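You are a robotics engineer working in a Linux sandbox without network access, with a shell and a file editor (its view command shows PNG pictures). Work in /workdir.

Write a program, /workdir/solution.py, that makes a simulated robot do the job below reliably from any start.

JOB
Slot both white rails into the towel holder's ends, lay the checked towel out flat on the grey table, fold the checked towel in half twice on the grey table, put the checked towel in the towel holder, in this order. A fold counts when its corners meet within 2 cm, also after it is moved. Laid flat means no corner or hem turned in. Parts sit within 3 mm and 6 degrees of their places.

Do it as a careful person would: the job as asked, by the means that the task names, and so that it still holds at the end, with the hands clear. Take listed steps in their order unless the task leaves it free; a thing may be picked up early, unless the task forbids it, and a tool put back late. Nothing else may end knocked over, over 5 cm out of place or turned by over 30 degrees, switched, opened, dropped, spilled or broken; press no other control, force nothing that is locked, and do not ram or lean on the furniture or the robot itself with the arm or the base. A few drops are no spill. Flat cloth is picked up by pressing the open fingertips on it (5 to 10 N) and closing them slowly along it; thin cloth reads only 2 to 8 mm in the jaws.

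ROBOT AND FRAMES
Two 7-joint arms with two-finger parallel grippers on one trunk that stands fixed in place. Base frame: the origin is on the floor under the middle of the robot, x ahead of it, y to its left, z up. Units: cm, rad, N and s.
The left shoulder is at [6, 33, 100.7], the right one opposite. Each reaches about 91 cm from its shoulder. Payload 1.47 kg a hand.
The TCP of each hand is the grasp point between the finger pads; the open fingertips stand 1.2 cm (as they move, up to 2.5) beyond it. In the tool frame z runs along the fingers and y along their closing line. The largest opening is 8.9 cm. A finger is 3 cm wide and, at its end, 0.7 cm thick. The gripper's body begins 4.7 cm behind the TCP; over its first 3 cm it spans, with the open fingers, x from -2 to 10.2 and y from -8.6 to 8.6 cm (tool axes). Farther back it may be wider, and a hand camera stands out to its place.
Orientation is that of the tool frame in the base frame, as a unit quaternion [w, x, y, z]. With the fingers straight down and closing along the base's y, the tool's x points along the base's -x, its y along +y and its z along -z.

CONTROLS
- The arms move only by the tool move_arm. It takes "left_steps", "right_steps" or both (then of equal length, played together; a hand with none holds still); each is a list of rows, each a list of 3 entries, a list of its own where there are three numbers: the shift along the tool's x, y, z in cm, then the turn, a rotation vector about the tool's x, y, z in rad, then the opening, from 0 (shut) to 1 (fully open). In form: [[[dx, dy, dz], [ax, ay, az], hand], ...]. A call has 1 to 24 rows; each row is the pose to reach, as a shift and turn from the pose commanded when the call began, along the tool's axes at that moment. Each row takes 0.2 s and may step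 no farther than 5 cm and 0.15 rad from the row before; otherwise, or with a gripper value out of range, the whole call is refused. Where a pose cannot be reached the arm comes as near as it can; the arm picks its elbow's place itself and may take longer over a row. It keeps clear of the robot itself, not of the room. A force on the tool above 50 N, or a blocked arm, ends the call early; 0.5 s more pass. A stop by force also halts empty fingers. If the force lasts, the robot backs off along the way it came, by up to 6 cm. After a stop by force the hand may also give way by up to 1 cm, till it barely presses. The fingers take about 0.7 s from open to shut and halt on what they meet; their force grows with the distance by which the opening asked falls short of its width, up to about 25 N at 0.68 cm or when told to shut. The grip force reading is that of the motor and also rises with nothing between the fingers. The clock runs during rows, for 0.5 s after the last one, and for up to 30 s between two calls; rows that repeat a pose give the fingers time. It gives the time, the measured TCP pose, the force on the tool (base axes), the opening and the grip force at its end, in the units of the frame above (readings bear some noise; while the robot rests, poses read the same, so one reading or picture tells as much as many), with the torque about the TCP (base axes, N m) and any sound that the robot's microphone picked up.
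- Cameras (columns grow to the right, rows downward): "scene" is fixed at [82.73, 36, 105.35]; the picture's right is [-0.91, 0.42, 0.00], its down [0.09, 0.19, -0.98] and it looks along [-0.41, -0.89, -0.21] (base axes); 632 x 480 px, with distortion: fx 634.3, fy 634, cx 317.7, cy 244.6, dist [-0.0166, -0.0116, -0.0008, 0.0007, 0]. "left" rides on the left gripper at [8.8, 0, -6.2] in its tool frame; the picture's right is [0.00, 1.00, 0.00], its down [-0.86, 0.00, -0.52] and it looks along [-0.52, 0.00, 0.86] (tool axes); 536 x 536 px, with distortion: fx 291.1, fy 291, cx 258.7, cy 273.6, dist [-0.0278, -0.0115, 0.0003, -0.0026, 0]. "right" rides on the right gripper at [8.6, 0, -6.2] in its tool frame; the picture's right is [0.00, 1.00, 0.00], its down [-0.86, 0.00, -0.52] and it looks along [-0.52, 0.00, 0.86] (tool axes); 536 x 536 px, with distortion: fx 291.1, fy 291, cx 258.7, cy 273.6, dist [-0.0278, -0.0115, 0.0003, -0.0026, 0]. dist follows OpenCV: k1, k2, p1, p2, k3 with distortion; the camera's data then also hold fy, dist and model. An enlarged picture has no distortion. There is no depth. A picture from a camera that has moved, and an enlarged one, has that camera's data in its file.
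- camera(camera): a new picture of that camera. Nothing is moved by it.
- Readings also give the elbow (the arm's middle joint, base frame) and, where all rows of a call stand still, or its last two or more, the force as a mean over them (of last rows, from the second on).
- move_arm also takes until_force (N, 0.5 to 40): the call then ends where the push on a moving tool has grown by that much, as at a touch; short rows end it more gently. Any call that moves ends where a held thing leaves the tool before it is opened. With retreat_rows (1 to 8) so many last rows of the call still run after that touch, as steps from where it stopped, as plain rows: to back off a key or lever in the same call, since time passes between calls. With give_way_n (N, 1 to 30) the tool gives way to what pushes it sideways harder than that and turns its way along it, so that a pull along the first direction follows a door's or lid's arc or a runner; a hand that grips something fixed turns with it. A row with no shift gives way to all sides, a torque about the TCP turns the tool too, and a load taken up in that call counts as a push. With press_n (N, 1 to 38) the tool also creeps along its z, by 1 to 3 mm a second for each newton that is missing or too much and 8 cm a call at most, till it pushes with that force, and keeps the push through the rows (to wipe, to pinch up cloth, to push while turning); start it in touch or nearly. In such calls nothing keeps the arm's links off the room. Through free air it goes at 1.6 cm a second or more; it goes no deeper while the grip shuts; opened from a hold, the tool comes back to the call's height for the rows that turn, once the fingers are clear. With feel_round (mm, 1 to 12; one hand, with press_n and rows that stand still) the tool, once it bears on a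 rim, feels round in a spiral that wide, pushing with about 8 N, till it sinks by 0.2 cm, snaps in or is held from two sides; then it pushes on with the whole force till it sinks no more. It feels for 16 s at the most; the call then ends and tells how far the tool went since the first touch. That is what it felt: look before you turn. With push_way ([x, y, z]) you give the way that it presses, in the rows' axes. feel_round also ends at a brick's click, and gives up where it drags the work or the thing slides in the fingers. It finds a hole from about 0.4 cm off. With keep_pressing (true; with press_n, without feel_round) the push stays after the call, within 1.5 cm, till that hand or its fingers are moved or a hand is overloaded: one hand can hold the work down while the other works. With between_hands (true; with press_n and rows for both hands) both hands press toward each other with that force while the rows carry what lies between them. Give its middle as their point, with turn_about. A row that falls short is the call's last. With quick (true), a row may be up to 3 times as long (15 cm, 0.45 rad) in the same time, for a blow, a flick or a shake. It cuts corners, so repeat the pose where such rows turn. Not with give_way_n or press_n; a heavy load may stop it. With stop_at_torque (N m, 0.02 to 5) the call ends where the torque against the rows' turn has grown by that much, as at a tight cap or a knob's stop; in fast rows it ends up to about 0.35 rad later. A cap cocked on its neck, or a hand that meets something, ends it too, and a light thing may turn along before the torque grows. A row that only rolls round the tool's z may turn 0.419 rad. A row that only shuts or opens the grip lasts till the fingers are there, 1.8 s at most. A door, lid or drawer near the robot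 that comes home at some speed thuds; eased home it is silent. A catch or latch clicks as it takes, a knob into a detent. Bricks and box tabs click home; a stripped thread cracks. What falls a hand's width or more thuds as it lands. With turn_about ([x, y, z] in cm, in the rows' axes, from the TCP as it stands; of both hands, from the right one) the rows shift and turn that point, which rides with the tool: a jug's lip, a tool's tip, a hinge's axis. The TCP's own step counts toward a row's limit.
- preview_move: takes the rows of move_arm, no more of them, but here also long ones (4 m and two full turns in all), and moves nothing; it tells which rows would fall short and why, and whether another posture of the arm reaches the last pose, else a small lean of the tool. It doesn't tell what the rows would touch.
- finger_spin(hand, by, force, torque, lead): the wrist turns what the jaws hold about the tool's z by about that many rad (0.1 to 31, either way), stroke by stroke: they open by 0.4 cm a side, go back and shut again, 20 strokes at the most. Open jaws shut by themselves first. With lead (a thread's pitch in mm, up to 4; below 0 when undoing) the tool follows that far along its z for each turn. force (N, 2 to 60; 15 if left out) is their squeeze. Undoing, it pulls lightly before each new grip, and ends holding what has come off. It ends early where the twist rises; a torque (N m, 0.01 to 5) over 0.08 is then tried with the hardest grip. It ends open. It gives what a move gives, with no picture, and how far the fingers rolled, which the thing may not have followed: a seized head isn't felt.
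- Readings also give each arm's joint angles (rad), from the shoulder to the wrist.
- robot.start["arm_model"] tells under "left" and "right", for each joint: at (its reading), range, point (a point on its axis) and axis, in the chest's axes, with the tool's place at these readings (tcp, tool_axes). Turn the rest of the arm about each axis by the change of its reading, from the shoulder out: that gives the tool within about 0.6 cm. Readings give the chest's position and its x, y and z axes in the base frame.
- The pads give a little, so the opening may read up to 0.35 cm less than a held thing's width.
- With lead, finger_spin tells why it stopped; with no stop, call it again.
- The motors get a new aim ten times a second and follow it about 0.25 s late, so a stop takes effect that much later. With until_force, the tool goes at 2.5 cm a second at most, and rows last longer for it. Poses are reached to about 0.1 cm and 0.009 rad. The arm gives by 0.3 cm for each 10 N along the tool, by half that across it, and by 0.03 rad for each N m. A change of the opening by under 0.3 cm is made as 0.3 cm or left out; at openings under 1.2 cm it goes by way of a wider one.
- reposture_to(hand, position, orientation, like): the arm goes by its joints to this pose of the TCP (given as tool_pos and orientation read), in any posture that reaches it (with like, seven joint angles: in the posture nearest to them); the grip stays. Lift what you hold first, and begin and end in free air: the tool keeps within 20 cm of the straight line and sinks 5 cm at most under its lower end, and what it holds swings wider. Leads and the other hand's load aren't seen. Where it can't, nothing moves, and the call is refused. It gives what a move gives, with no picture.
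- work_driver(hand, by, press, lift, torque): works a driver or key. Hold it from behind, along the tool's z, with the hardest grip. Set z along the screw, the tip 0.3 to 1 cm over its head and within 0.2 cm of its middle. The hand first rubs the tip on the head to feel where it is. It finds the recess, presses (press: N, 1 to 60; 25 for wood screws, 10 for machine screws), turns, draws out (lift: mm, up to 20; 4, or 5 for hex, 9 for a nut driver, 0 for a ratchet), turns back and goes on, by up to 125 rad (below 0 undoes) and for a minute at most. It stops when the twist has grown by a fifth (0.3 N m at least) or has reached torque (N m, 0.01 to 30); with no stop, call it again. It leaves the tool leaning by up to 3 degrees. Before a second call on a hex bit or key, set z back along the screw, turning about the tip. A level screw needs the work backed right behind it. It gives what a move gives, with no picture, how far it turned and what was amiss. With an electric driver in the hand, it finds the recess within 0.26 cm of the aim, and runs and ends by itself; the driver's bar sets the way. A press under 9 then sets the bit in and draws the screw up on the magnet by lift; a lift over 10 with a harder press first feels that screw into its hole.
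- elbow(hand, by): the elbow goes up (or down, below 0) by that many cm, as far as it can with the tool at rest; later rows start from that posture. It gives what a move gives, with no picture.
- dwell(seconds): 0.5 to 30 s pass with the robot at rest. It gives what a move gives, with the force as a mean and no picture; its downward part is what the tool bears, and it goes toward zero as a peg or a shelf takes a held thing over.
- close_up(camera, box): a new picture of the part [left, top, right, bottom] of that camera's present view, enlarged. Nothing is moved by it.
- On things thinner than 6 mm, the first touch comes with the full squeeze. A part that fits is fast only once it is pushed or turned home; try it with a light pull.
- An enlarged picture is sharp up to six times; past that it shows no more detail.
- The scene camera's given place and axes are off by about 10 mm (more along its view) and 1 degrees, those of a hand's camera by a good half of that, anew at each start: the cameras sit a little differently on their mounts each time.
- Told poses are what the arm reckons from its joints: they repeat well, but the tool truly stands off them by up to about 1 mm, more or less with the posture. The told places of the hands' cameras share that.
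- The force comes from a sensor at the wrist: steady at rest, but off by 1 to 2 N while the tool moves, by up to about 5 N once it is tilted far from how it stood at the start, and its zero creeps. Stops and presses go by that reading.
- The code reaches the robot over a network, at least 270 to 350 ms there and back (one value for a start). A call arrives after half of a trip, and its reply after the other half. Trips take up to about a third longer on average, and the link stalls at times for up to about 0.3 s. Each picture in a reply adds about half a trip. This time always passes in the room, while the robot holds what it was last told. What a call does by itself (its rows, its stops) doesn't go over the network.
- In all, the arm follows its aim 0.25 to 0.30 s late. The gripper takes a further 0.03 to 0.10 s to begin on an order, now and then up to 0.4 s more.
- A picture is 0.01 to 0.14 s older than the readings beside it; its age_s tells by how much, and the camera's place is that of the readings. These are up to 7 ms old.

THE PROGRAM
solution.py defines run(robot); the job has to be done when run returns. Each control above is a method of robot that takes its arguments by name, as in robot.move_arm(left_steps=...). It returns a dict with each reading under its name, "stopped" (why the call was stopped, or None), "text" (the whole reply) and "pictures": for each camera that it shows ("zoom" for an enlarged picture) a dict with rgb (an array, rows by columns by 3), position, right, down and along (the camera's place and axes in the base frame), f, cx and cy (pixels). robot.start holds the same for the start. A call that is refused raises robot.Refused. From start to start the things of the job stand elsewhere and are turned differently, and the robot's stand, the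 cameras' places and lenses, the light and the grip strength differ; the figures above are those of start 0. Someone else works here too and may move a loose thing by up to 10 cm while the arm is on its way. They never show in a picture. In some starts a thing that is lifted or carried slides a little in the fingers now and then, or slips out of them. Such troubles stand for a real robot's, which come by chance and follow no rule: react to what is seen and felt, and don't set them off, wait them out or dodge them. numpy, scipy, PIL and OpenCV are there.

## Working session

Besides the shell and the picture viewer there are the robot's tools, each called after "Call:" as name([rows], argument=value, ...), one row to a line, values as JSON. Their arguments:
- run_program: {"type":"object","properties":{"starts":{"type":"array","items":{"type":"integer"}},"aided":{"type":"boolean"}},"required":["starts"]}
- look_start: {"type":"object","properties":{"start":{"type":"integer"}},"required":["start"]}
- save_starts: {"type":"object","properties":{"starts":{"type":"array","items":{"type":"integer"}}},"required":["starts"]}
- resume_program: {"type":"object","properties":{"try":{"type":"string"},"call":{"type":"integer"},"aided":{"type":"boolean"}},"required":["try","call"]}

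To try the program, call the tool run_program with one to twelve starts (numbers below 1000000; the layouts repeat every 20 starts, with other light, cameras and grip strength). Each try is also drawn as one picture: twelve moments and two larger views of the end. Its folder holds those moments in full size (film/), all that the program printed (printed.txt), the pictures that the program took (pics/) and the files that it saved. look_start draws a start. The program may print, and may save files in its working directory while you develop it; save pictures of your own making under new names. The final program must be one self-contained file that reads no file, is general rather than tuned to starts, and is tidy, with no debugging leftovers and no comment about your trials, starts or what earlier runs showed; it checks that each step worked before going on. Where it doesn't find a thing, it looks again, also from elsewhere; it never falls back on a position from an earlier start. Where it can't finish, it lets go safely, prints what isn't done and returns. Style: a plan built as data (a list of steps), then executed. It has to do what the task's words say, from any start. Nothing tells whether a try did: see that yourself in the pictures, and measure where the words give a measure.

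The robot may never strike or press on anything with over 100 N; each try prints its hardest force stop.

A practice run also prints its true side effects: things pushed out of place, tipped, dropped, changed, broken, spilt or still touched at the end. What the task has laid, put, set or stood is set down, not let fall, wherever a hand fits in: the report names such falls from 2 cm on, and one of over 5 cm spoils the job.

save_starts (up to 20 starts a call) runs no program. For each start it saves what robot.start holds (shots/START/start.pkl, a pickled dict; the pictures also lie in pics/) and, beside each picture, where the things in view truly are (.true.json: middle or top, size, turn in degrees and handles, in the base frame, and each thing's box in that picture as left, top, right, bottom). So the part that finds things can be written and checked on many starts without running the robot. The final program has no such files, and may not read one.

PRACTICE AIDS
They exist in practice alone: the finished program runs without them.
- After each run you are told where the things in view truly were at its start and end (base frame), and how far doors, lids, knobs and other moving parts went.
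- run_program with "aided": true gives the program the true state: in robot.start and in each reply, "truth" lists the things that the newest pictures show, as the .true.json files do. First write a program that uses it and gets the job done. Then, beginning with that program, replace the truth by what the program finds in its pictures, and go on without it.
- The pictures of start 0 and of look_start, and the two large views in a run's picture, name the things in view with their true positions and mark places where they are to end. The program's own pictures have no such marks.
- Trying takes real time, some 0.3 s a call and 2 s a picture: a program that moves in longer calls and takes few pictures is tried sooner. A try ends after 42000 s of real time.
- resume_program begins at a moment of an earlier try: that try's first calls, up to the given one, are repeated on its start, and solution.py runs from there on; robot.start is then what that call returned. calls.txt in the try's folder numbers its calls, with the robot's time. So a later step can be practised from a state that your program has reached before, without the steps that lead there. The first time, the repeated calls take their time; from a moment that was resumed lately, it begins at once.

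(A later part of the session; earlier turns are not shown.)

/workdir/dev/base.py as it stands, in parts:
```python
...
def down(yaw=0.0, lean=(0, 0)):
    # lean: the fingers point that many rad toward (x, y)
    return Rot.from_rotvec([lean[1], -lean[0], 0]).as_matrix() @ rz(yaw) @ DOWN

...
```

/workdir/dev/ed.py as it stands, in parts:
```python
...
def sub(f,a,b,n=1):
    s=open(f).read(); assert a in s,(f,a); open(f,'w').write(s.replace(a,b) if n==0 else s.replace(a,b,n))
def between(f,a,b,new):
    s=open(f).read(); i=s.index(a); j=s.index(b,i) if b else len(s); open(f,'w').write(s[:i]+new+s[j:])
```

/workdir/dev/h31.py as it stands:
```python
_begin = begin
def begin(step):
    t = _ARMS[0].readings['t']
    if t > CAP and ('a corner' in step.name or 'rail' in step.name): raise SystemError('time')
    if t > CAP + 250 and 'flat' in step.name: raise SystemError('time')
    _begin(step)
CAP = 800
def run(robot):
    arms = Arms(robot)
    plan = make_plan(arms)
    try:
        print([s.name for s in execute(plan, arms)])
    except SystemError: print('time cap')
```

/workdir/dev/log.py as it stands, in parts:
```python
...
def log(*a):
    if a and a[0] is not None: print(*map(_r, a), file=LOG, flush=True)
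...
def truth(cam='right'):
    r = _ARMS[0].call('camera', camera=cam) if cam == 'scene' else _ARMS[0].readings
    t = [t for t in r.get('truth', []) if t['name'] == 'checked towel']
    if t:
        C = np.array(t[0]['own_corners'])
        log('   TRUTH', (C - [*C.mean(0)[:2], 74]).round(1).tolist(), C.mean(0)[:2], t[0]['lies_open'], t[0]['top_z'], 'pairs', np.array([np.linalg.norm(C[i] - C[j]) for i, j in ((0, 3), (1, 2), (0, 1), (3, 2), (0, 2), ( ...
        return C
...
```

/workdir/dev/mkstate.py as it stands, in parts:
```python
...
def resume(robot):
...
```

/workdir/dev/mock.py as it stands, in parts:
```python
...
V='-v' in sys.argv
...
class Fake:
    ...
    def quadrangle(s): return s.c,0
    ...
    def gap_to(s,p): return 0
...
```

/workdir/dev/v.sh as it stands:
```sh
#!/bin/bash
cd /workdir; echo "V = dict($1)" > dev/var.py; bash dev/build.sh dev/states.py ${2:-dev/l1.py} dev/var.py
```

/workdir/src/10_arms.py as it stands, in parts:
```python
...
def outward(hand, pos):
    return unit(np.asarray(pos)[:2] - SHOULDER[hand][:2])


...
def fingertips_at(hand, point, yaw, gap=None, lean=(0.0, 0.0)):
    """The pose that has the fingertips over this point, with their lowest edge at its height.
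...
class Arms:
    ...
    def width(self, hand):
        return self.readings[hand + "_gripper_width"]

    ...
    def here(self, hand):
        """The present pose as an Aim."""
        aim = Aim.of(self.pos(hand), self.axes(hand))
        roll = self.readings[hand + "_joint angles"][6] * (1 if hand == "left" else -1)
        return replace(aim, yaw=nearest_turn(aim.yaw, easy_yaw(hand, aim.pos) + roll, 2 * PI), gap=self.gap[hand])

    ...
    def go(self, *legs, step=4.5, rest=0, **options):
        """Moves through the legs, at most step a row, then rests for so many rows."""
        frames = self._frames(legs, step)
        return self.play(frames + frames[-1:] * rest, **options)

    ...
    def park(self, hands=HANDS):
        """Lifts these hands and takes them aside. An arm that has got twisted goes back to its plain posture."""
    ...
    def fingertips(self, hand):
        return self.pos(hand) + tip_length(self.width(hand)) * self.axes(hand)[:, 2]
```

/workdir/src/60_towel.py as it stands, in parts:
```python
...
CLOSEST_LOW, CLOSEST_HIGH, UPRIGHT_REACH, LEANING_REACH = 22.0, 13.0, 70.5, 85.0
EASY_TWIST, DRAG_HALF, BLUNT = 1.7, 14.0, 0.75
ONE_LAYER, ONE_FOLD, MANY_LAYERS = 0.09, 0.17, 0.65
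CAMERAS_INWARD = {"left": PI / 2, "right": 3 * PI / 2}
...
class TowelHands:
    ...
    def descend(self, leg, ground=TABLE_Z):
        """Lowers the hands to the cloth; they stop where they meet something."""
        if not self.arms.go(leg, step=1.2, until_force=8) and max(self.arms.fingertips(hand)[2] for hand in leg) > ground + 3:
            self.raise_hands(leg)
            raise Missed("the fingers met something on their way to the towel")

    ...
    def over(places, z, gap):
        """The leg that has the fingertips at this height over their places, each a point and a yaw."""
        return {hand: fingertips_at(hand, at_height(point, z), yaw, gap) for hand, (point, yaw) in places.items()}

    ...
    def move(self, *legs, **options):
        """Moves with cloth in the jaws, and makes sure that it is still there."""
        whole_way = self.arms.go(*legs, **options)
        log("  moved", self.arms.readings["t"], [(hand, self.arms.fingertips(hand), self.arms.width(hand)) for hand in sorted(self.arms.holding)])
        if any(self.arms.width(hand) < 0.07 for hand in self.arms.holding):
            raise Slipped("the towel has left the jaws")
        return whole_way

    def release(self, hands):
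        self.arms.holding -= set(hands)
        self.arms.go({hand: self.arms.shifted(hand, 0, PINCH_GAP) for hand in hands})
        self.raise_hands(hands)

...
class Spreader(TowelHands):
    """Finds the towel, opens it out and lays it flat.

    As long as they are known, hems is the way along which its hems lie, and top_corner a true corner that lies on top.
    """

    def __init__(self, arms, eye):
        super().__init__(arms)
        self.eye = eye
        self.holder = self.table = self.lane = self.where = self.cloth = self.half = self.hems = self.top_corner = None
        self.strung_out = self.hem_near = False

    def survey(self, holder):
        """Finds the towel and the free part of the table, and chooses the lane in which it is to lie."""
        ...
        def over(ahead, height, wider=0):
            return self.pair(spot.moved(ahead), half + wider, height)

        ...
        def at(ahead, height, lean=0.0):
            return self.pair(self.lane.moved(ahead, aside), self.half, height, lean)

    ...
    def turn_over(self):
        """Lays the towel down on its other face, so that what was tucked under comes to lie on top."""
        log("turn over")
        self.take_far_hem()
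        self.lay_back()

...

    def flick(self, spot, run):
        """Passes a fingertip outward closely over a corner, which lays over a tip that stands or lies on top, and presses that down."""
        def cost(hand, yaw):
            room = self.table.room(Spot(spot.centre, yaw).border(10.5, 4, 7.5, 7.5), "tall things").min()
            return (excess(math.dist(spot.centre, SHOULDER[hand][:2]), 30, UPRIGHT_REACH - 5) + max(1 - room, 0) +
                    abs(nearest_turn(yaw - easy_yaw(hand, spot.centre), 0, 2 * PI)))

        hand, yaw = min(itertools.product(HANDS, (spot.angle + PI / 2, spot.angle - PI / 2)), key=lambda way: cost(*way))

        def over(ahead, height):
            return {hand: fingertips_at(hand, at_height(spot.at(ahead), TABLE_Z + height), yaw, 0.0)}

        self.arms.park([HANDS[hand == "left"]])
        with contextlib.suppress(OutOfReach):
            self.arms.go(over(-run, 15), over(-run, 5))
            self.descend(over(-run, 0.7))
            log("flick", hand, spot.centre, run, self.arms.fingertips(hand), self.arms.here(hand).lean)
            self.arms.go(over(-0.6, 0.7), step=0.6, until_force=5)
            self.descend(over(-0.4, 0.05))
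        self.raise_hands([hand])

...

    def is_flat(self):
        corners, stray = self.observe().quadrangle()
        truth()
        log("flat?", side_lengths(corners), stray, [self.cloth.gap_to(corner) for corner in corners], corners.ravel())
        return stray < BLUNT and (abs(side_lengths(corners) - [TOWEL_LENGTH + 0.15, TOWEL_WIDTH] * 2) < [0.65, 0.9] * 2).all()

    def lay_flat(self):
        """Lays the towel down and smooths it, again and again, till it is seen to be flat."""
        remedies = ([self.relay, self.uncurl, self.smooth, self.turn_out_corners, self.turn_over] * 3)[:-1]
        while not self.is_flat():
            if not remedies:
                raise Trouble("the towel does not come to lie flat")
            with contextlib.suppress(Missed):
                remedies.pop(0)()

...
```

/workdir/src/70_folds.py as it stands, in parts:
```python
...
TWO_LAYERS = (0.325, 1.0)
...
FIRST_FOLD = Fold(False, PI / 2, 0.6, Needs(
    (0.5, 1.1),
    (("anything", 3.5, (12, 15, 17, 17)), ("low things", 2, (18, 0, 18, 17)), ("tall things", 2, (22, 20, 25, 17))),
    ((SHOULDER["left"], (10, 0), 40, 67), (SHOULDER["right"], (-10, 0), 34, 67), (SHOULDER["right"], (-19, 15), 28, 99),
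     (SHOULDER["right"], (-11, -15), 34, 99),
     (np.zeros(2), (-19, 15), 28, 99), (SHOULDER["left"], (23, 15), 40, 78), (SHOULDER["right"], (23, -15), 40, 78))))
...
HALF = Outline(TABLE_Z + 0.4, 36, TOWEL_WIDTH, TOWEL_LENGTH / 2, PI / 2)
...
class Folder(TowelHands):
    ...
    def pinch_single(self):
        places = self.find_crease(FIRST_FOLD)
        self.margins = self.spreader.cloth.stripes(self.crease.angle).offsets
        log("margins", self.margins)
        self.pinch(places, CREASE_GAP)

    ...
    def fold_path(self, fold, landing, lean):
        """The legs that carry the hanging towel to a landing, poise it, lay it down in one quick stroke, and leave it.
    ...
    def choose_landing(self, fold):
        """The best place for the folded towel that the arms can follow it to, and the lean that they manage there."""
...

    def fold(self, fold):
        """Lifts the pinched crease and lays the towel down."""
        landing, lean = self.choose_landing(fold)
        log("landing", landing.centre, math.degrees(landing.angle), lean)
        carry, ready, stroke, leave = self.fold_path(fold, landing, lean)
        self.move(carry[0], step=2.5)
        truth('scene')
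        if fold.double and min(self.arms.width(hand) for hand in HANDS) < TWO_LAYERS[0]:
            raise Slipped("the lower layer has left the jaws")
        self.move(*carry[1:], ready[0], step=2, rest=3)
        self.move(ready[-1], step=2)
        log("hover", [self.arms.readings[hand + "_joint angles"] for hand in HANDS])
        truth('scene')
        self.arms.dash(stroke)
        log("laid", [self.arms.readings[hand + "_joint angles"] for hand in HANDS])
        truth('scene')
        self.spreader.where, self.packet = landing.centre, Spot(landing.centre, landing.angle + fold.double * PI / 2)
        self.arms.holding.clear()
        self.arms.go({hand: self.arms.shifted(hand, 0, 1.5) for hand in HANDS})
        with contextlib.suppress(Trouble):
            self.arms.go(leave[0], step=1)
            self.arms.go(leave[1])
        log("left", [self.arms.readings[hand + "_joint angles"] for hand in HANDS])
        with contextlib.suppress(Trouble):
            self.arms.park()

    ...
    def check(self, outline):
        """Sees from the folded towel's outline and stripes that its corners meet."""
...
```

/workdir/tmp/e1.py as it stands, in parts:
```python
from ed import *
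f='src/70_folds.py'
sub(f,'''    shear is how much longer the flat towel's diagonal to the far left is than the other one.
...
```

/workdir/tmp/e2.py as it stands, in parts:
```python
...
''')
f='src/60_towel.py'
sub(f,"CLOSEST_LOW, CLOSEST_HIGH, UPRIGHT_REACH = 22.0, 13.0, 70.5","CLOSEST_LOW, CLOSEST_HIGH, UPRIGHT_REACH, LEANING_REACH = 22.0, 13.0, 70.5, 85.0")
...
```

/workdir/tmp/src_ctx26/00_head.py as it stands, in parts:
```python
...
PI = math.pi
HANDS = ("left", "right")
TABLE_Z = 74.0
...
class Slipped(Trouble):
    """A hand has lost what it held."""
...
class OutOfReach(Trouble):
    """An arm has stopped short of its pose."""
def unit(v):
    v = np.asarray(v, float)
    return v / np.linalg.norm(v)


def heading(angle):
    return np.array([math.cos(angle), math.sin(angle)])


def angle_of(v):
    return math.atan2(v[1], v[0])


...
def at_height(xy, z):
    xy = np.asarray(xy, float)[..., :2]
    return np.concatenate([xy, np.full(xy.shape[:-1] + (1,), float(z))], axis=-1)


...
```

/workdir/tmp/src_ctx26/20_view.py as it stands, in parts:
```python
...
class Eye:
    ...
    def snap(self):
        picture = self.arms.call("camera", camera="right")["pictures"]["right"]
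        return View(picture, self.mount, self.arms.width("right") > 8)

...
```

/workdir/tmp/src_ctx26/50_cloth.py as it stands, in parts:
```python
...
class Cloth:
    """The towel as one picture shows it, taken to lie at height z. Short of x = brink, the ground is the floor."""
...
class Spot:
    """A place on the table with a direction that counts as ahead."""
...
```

```bash
cd /workdir; cat > tmp/e3.py <<'EOF'
from ed import *
f='src/60_towel.py'
sub(f,"EASY_TWIST, DRAG_HALF, BLUNT = 1.7, 14.0, 0.75\n","EASY_TWIST, DRAG_HALF, BLUNT, EAR = 1.7, 14.0, 0.75, 1.2\nPEEL = ((4, 5), (11, 8), (19, 6), (24, 3.5), (19, 7), (11, 9), (4, 6), (0.8, 2))\n")
between(f,"    def flick(self, spot, run):","        def cost(hand, yaw):",'''    def turn_out(self, spot, run):
        """Passes a fingertip outward closely over a corner, which lays over a tip that is turned in on top.

        If that tip still stands, the jaws take it and peel the corner back by it, which bends it the other way.
        """
''')
between(f,'''        def over(ahead, height):
            return {hand: fingertips_at(hand, at_height(spot.at(ahead), TABLE_Z + height), yaw, 0.0)}''',"    def is_flat(self):",'''        def over(inward, height, gap=0.0):
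            return {hand: fingertips_at(hand, at_height(spot.at(-inward), TABLE_Z + height), yaw, gap)}

        self.arms.park([HANDS[hand == "left"]])
        with contextlib.suppress(OutOfReach):
            self.arms.go(over(run, 15), over(run, 5))
            self.descend(over(run, 0.7))
            log("flick", hand, spot.centre, run, self.arms.fingertips(hand), self.arms.here(hand).lean)
            self.arms.go(over(0.6, 0.7), step=0.6, until_force=5)
            self.arms.go(over(0.6, 2.5), over(EAR, 2.5, 3.5), rest=2)
            truth('scene')
            self.descend(over(EAR, 0.35, 3.5))
            self.arms.go(*[over(EAR, 0.35, gap) for gap in (2.8, 2.1, 1.4, 0.0)], rest=2)
            log("ear", self.arms.fingertips(hand), self.arms.width(hand))
            truth('scene')
            if self.arms.width(hand) > 0.05:
                self.arms.go(*[over(*stage) for stage in PEEL], step=2, rest=1)
                log("peeled", self.arms.width(hand))
        self.release([hand])

    def blunt_corners(self):
        """Those corners of the laid towel that look blunt or are known to be bent, each facing outward."""
        corners = self.cloth.quadrangle()[0]
        spots = [Spot(corner, angle_of(unit(corner - before) + unit(corner - after)))
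                 for corner, before, after in zip(corners, np.roll(corners, 1, 0), np.roll(corners, -1, 0))]
        return [spot for spot in spots
                if BLUNT - 0.1 < self.cloth.gap_to(spot.centre) < 5 or any(math.cos(spot.angle - way) > 0.8 for way in self.ears)]

    def turn_out_corners(self):
        spots, self.ears = self.blunt_corners(), []
        for spot in spots:
            self.turn_out(spot, 2.5 + 2 * self.cloth.gap_to(spot.centre))

''')
sub(f,'''        log("turn over")
''','''        log("turn over")
        self.ears = [2 * self.lane.angle + PI - spot.angle for spot in self.blunt_corners()]
''')
sub(f,'''        while not self.is_flat():
''','''        self.ears = []
        while not self.is_flat() or self.ears:
''')
sub(f,'''        self.strung_out = self.hem_near = False
''','''        self.strung_out = self.hem_near = False
        self.ears = []
''')
sub(f,'''and top_corner a true corner that lies on top.
''','''and top_corner a true corner that lies on top.
    ears holds the ways in which those corners point that were tucked under before the towel was turned over.
''')
f='src/70_folds.py'
between(f,"    def fold(self, fold):","        log(\"hover\"",'''    def poise(self, fold, landing, lean):
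        """Lifts the towel and takes it to where its stroke begins; gives the lean there, which is less if the arms meet."""
        carry = self.fold_path(fold, landing, lean)[0]
        self.move(carry[0], step=2.5)
        truth('scene')
        if fold.double and min(self.arms.width(hand) for hand in HANDS) < TWO_LAYERS[0]:
            raise Slipped("the lower layer has left the jaws")
        for share in (1.0, 0.8, 0.55):
            ready = self.fold_path(fold, landing, share * lean)[1]
            with contextlib.suppress(OutOfReach):
                self.move(*carry[1:], ready[0], step=2, rest=3)
                self.move(ready[-1], step=2)
                return share * lean
            carry = []
        raise OutOfReach("the arms cannot hold the towel where it is to be laid")

    def fold(self, fold):
        """Lifts the pinched crease and lays the towel down."""
        landing, lean = self.choose_landing(fold)
        log("landing", landing.centre, math.degrees(landing.angle), lean)
        stroke, leave = self.fold_path(fold, landing, self.poise(fold, landing, lean))[2:]
''')
EOF
PYTHONPATH=dev python3 tmp/e3.py; grep -n " 643.4 \| 643.1 " runs/105_start346/calls.txt; python3 dev/mkstate.py 105_start346:643.4; cat > dev/l8.py <<'EOF'
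def run(robot):
    n, plan, arms, eye, work, sp, fo, so = resume(robot)
    log('VARIANT', V); globals().update(V.get('g', {}))
    sp.cloth = Cloth(eye.snap(), sp.where, sp.table.edge); truth()
    sp.ears = [sp.lane.angle + 0.75 * PI]
    sp.turn_out_corners()
    log('flat', sp.is_flat())
    for name in V.get('then', []):
        if name == 'fold':
            fo.pinch_single(); fo.fold(FIRST_FOLD); fo.check(HALF)
        else:
            getattr(sp, name)(); log('flat', sp.is_flat())
EOF
bash dev/v.sh "" dev/l8.py; python3 dev/undef.py; cd dev; python3 mock.py $(cat all.txt) 2>&1 | tail -4 | cut -c1-220; grep -n "flick\|turn_out" mock.py
```

```text
215:215 643.4 s move_arm
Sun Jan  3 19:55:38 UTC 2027
undefined set()
unused {'peek', 'own'}
unknown attrs set()
   route 31 0.1 [ 78.57 -30.09] cost 0.1 room 3.0
057_start199 lane [54.    1.57] 0 edge 24.0
   lies at [0. 0.]  near corners [73, 29, 31, 73]  L1 [54.   -4.43] 52  L2 [56.   -3.43] -8
   route 140 -0.75 [35.13 -4.33] cost 1.7 room 2.0
70:    sp.cloth=Fake(S.Spot(sp.where,lane.angle),46.5,33.2); arms.go(S.PARKED); sp.cloth.gap_to=lambda p:1; do('flick',sp.turn_out_corners); arms.go(S.PARKED); print('  near corners',[round(min(math.dist(c,S.SHOULDER[h][:2]) for h in S.HANDS)) for c in sp.cloth.c],end='')
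```

Call:
resume_program(try="105_start346", call=215, aided=true)

```text
start 346: the program ran to its end; ended at 677 s after 15 calls; force stops 0; side effects: none; picture: runs/107_start346/film.png
truly, at the start (base frame, cm): towel holder middle [47.6, -45.7, 76.5], turned 161.0 degrees; white rail middle [51.0, -46.9, 76.9], turned -109.0 degrees; white rail middle [44.2, -44.5, 76.9], turned -109.0 degrees; checked towel middle [46.0, -10.2, 76.3], its own corners [[36.2, -11.8, 74.1], [42.9, -19.6, 74.9], [59.2, -1.7, 74.1], [40.2, -13.6, 78.7]], 18% lying open; grey table top [58.5, -23.0, 74.0], turned 90.0 degrees; towel holder top [47.6, -45.7, 74.8], turned 161.0 degrees; laundry tub middle [58.3, 28.5, 78.2], turned -65.0 degrees
truly, at the end (base frame, cm): towel holder middle [47.7, -45.6, 76.5], turned 161.0 degrees; white rail middle [42.8, -60.3, 76.9], turned 161.0 degrees; white rail middle [52.8, -30.9, 76.9], turned 161.0 degrees; checked towel middle [46.6, -5.5, 74.1], its own corners [[21.8, -20.7, 74.1], [24.4, 12.7, 74.9], [71.5, 9.4, 74.1], [68.9, -23.9, 74.1]], 100% lying open; grey table top [58.5, -23.0, 74.0], turned 90.0 degrees; towel holder top [47.7, -45.6, 74.8], turned 161.0 degrees; laundry tub middle [58.3, 28.5, 78.2], turned -65.0 degrees
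```

```bash
cd /workdir; cut -c1-220 runs/107_start346/log.txt; ls runs/107_start346/pics
```

```text
VARIANT {}
   TRUTH [[-25.0, -15.1, 0.1], [-21.8, 17.7, 1.2], [24.6, 15.3, 0.1], [22.1, -18.0, 0.1]] [46.88 -5.92] 1.0 75.2 pairs [47.2 46.5 33.  33.4 58.2 56.6]
flick right [24.44 12.67] 3.73 [26.86  9.82 74.65] [0. 0.]
   TRUTH [[-24.9, -15.2, 0.1], [-22.0, 18.0, 1.1], [24.7, 15.2, 0.1], [22.2, -18.0, 0.1]] [46.8  -5.85] 1.0 75.1 pairs [47.2 46.8 33.2 33.4 58.2 57. ]
ear [25.27 11.78 74.32] 0.15
   TRUTH [[-25.0, -14.8, 0.1], [-21.7, 17.6, 1.1], [24.6, 15.2, 0.1], [22.1, -18.0, 0.1]] [46.85 -5.85] 1.0 75.1 pairs [47.2 46.4 32.7 33.4 58.1 56.4]
peeled 0.15
cloth [46.7  -5.41] 1596.26 [0.4, 0.4, 0.4, 0.5]
   TRUTH [[-24.9, -15.1, 0.1], [-22.3, 18.3, 0.9], [24.8, 15.0, 0.1], [22.2, -18.3, 0.1]] [46.65 -5.62] 1.0 74.9 pairs [47.2 47.2 33.5 33.4 58.1 57.6]
flat? [47.37 33.62 47.43 33.29] 0.43 [0.37, 0.17, 0.25, 0.43] [ 71.61   9.54  24.37  12.99  21.85 -20.53  69.17 -23.66]
flat True
261_right.json
261_right.png
266_scene.json
266_scene.png
269_scene.json
269_scene.png
275_right.json
275_right.png
```

```bash
cd /workdir; cat > tmp/e4.py <<'EOF'
from ed import *
f='src/60_towel.py'
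sub(f,"PEEL = ((4, 5), (11, 8), (19, 6), (24, 3.5), (19, 7), (11, 9), (4, 6), (0.8, 2))","PEEL = ((4, 5), (11, 8), (19, 6, 0.3), (24, 4, 0.6), (19, 7, 0.3), (11, 9), (4, 6), (0.8, 2))")
sub(f,'''        def over(inward, height, gap=0.0):
            return {hand: fingertips_at(hand, at_height(spot.at(-inward), TABLE_Z + height), yaw, gap)}
''','''        def over(inward, height, lean=0.0, gap=0.0):
            return {hand: fingertips_at(hand, at_height(spot.at(-inward), TABLE_Z + height), yaw, gap, -lean * heading(spot.angle))}
''')
sub(f,"over(EAR, 2.5, 3.5)","over(EAR, 2.5, gap=3.5)")
sub(f,"over(EAR, 0.35, 3.5)","over(EAR, 0.35, gap=3.5)")
sub(f,"over(EAR, 0.35, gap) for","over(EAR, 0.35, gap=gap) for")
EOF
PYTHONPATH=dev python3 tmp/e4.py; bash dev/v.sh "then=['fold']" dev/l8.py
```

```text
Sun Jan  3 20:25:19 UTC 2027
```

Call:
resume_program(try="105_start346", call=215, aided=true)

```text
start 346: the program ran to its end; ended at 733 s after 37 calls; force stops 0; side effects: none; picture: runs/108_start346/film.png
truly, at the start (base frame, cm): towel holder middle [47.6, -45.7, 76.5], turned 161.0 degrees; white rail middle [51.0, -46.9, 76.9], turned -109.0 degrees; white rail middle [44.2, -44.5, 76.9], turned -109.0 degrees; checked towel middle [46.0, -10.2, 76.3], its own corners [[36.2, -11.8, 74.1], [42.9, -19.6, 74.9], [59.2, -1.7, 74.1], [40.2, -13.6, 78.7]], 18% lying open; grey table top [58.5, -23.0, 74.0], turned 90.0 degrees; towel holder top [47.6, -45.7, 74.8], turned 161.0 degrees; laundry tub middle [58.3, 28.5, 78.2], turned -65.0 degrees
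truly, at the end (base frame, cm): towel holder middle [47.7, -45.6, 76.5], turned 161.0 degrees; white rail middle [42.8, -60.3, 76.9], turned 161.0 degrees; white rail middle [52.8, -30.9, 76.9], turned 161.0 degrees; checked towel middle [59.4, -2.8, 74.2], its own corners [[75.9, -15.1, 74.3], [64.4, 16.6, 74.1], [64.3, 16.9, 74.3], [75.5, -14.7, 74.4]], 52% lying open; grey table top [58.5, -23.0, 74.0], turned 90.0 degrees; towel holder top [47.7, -45.6, 74.8], turned 161.0 degrees; laundry tub middle [58.3, 28.5, 78.2], turned -65.0 degrees
```

```bash
cd /workdir; grep -v "^spot" runs/108_start346/log.txt | cut -c1-220
```

```text
VARIANT {'then': ['fold']}
   TRUTH [[-25.0, -15.1, 0.1], [-21.8, 17.7, 1.2], [24.6, 15.3, 0.1], [22.1, -18.0, 0.1]] [46.88 -5.92] 1.0 75.2 pairs [47.2 46.5 33.  33.4 58.2 56.6]
flick right [24.45 12.67] 3.71 [26.98  9.81 74.73] [ 0. -0.]
   TRUTH [[-24.9, -15.2, 0.1], [-22.0, 18.0, 1.1], [24.7, 15.2, 0.1], [22.2, -18.0, 0.1]] [46.8  -5.85] 1.0 75.1 pairs [47.2 46.8 33.2 33.4 58.2 57. ]
ear [25.27 11.66 74.38] 0.15
   TRUTH [[-25.0, -14.9, 0.1], [-21.6, 17.5, 1.1], [24.6, 15.3, 0.1], [22.1, -17.9, 0.1]] [46.83 -5.9 ] 1.0 75.1 pairs [47.2 46.3 32.6 33.3 58.1 56.2]
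peeled 0.15
cloth [46.63 -5.44] 1595.99 [0.3, 0.4, 0.5, 0.5]
   TRUTH [[-24.8, -15.2, 0.1], [-22.3, 18.3, 1.0], [24.8, 15.0, 0.1], [22.3, -18.2, 0.1]] [46.6  -5.62] 1.0 75.0 pairs [47.2 47.2 33.6 33.3 58.1 57.6]
flat? [47.35 33.67 47.41 33.23] 0.4 [0.32, 0.05, 0.28, 0.39] [ 71.52   9.55  24.29  12.92  21.83 -20.66  69.15 -23.6 ]
flat True
crease [46.7  -5.45] -4.14 skew 5.47
margins [5.31 5.16]
pinch [['left', array([47.96,  9.26, 74.2 ]), 0.32, 6.3, array([ 0.01, -0.  ])], ['right', array([ 45.75, -20.28,  74.11]), 0.27, 6.8, array([0.01, 0.  ])]]
landing [60.   -2.52] 20.0 0.6
  moved 700.7 [['left', array([ 47.8 ,   9.43, 100.  ]), 0.27], ['right', array([ 45.63, -20.44, 100.16]), 0.27]]
   TRUTH [[-0.9, -16.9, 4.1], [-0.2, 16.5, 4.2], [1.6, 16.9, 3.9], [-0.7, -16.4, 4.1]] [46.05 -5.88] 0.05 101.8 pairs [ 0.5  1.9 33.4 33.4 33.9 32.9]
  moved 708.4 [['left', array([ 78.67,  20.1 , 100.51]), 0.27], ['right', array([ 88.88,  -7.97, 100.42]), 0.27]]
  moved 709.5 [['left', array([ 78.67,  20.1 , 100.5 ]), 0.27], ['right', array([ 88.81,  -7.93, 100.49]), 0.27]]
hover [[0.47, 0.46, -0.26, 1.56, -0.66, 0.55, -0.47], [-2.47, -1.13, 2.13, 0.8, 1.22, 0.78, 1.09]]
   TRUTH [[6.3, -15.7, 4.4], [-7.5, 14.6, 4.6], [-5.1, 16.3, 5.1], [6.3, -15.1, 5.3]] [83.9   5.83] 0.09 101.7 pairs [ 1.1  3.  33.3 33.4 34.  32.8]
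laid [[1.01, 0.27, -0.27, 2.42, -1.27, 0.48, 0.69], [-1.87, -0.53, 2.23, 2.36, 2.13, 0.34, -0.29]]
   TRUTH [[5.8, -16.0, 0.3], [-5.7, 15.7, 0.1], [-5.8, 16.0, 0.3], [5.5, -15.6, 0.4]] [70.05  0.95] 0.5 76.7 pairs [ 0.4  0.4 33.6 33.6 33.9 33.2]
left [[0.97, -0.14, -0.24, 2.34, -0.82, 0.8, 0.06], [-1.04, -0.29, 1.31, 2.36, 0.9, 0.36, 0.79]]
REPOSTURE left 723.1 [ 28.02  38.01 107.94] [0.57, -1.01, -0.42, 2.38, -0.35, 1.72, 0.29]
   -> 725.2 [ 28.02  37.99 107.92] [-0.2, -0.87, -0.01, 2.4, -0.01, 1.61, -0.21]
cloth [59.17 -2.78] 799.33 [0.3, 0.3, 0.6, 0.7]
spread 0.48 stray white 0.0 [ 75.61 -14.41]
folded [33.98 23.42 33.55 23.48] 0.45 [34.2, 23.83] [ 75.95 -14.76  64.44  17.21  42.5    9.03  53.8  -22.56]
   TRUTH [[5.9, -16.0, 0.3], [-5.6, 15.7, 0.1], [-5.7, 16.0, 0.3], [5.5, -15.6, 0.4]] [70.03  0.92] 0.52 74.7 pairs [ 0.6  0.4 33.7 33.5 34.  33.2]
```

```bash
cd /workdir; cat > tmp/e5.py <<'EOF'
from ed import *
f='src/60_towel.py'
sub(f,"(19, 6, 0.3), (24, 4, 0.6), (19, 7, 0.3)","(19, 6), (24, 3.5), (19, 7)")
sub(f,'''        def over(inward, height, lean=0.0, gap=0.0):
            return {hand: fingertips_at(hand, at_height(spot.at(-inward), TABLE_Z + height), yaw, gap, -lean * heading(spot.angle))}
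''','''        def over(inward, height, gap=0.0):
            return {hand: fingertips_at(hand, at_height(spot.at(-inward), TABLE_Z + height), yaw, gap)}
''')
sub(f,"over(EAR, 2.5, gap=3.5)","over(EAR, 2.5, 3.5)")
sub(f,"over(EAR, 0.35, gap=3.5)","over(EAR, 0.35, 3.5)")
sub(f,"over(EAR, 0.35, gap=gap) for","over(EAR, 0.35, gap) for")
sub(f,'''rest=2)
            truth('scene')
            self.descend(over(EAR''','''rest=2)
            self.descend(over(EAR''')
sub(f,'''self.arms.width(hand))
            truth('scene')
''','''self.arms.width(hand))
''')
EOF
PYTHONPATH=dev python3 tmp/e5.py; bash dev/build.sh dev/h31.py; cd dev; python3 w1.py c2,c3 105 | cut -c1-200 | tail -30
```

```text
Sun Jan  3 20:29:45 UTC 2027
105_start336 c3 1.2 0:( 10.9  -7.9 1.4)  1:( 11.1  -8.3 0.9)  2:( 11.9  -7.4 0.9)  3:( 11.4  -7.4 1.7)
105_start337 c2 1.3 0:( 11.6  -7.9 0.9)  1:( 11.7  -7.6 0.1)  2:( 11.9  -8.5 0.2)  3:( 11.2  -8.8 0.3)
105_start337 c3 2.0 0:( 10.8  -8.1 1.8)  1:( 12.2  -7.4 0.9)  2:( 11.6  -8.5 1.0)  3:( 10.7  -8.7 1.1)
105_start337 c3 2.0 0:( 10.8  -8.1 1.8)  1:( 12.2  -7.4 0.9)  2:( 11.6  -8.5 1.0)  3:( 10.7  -8.7 1.1)
105_start338 c2 5.0 0:( 10.0  -9.9 0.1)  1:( 12.0  -6.2 0.1)  2:( 12.7  -5.7 0.1)  3:( 12.2  -5.8 0.4)
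105_start338 c2 5.0 0:(  9.9 -10.0 0.1)  1:( 12.0  -6.3 0.1)  2:( 12.6  -5.9 0.1)  3:( 12.1  -6.0 0.4)
105_start339 c2 1.6 0:( 11.9  -8.0 0.8)  1:( 12.0  -7.2 0.3)  2:( 12.0  -8.3 0.7)  3:( 11.3  -8.6 0.6)
105_start339 c3 2.0 0:( 12.0  -8.2 1.7)  1:( 12.7  -7.2 1.3)  2:( 12.0  -8.8 1.4)  3:( 11.6  -8.8 1.5)
105_start339 c3 2.0 0:( 11.8  -8.2 1.7)  1:( 12.5  -7.2 1.3)  2:( 11.8  -8.8 1.4)  3:( 11.4  -8.8 1.5)
105_start339 c2 3.4 0:( 10.8  -9.3 1.9)  1:( 10.0  -7.5 1.0)  2:( 12.3  -6.7 0.3)  3:( 12.3  -6.6 1.0)
105_start339 c2 3.4 0:( 10.8  -9.2 1.9)  1:( 10.0  -7.5 1.0)  2:( 12.3  -6.7 0.3)  3:( 12.3  -6.6 1.0)
105_start341 c2 2.2 0:( 10.9  -8.0 1.1)  1:( 11.7  -7.1 0.1)  2:( 11.3  -8.6 0.2)  3:( 10.5  -8.5 1.2)
105_start341 c3 2.1 0:( 10.6  -8.2 2.1)  1:( 11.8  -7.6 1.1)  2:( 10.7  -8.9 1.0)  3:( 10.4  -8.7 2.1)
105_start342 c2 1.1 0:( 11.6  -8.1 0.7)  1:( 12.0  -7.7 0.2)  2:( 11.9  -8.4 0.4)  3:( 11.2  -8.4 0.5)
105_start342 c3 2.0 0:( 10.9  -8.0 1.6)  1:( 12.1  -7.2 1.4)  2:( 10.9  -8.5 1.2)  3:( 10.5  -8.4 1.4)
105_start343 c2 1.2 0:( 12.1  -8.3 0.9)  1:( 11.6  -7.7 0.1)  2:( 11.8  -8.5 0.2)  3:( 11.2  -8.8 0.4)
105_start343 c3 1.5 0:( 11.5  -8.4 1.8)  1:( 11.8  -7.9 1.0)  2:( 11.0  -9.0 1.1)  3:( 10.8  -9.0 1.3)
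105_start343 c3 1.5 0:( 11.7  -8.4 1.8)  1:( 12.0  -7.9 1.0)  2:( 11.2  -9.0 1.1)  3:( 11.0  -9.0 1.3)
105_start344 c2 1.2 0:( 11.9  -8.2 0.8)  1:( 11.6  -7.6 0.1)  2:( 11.7  -8.4 0.2)  3:( 11.2  -8.8 0.2)
105_start344 c3 1.1 0:( 11.5  -8.0 1.6)  1:( 12.1  -7.8 0.9)  2:( 11.4  -8.4 0.9)  3:( 11.3  -8.6 1.0)
105_start345 c2 1.4 0:( 11.7  -7.9 0.9)  1:( 11.6  -7.3 0.1)  2:( 11.8  -8.3 0.3)  3:( 11.2  -8.6 0.3)
105_start345 c3 1.4 0:( 11.0  -8.1 1.9)  1:( 11.4  -7.8 0.9)  2:( 11.2  -8.6 1.0)  3:( 10.7  -8.9 1.1)
105_start347 c2 2.0 0:( 11.8  -8.2 0.7)  1:( 12.0  -7.2 0.2)  2:( 11.8  -8.8 0.1)  3:( 11.1  -8.9 0.4)
105_start347 c3 1.8 0:( 11.6  -8.2 1.5)  1:( 12.0  -7.4 1.0)  2:( 11.3  -9.1 0.9)  3:( 11.1  -8.9 1.2)
```

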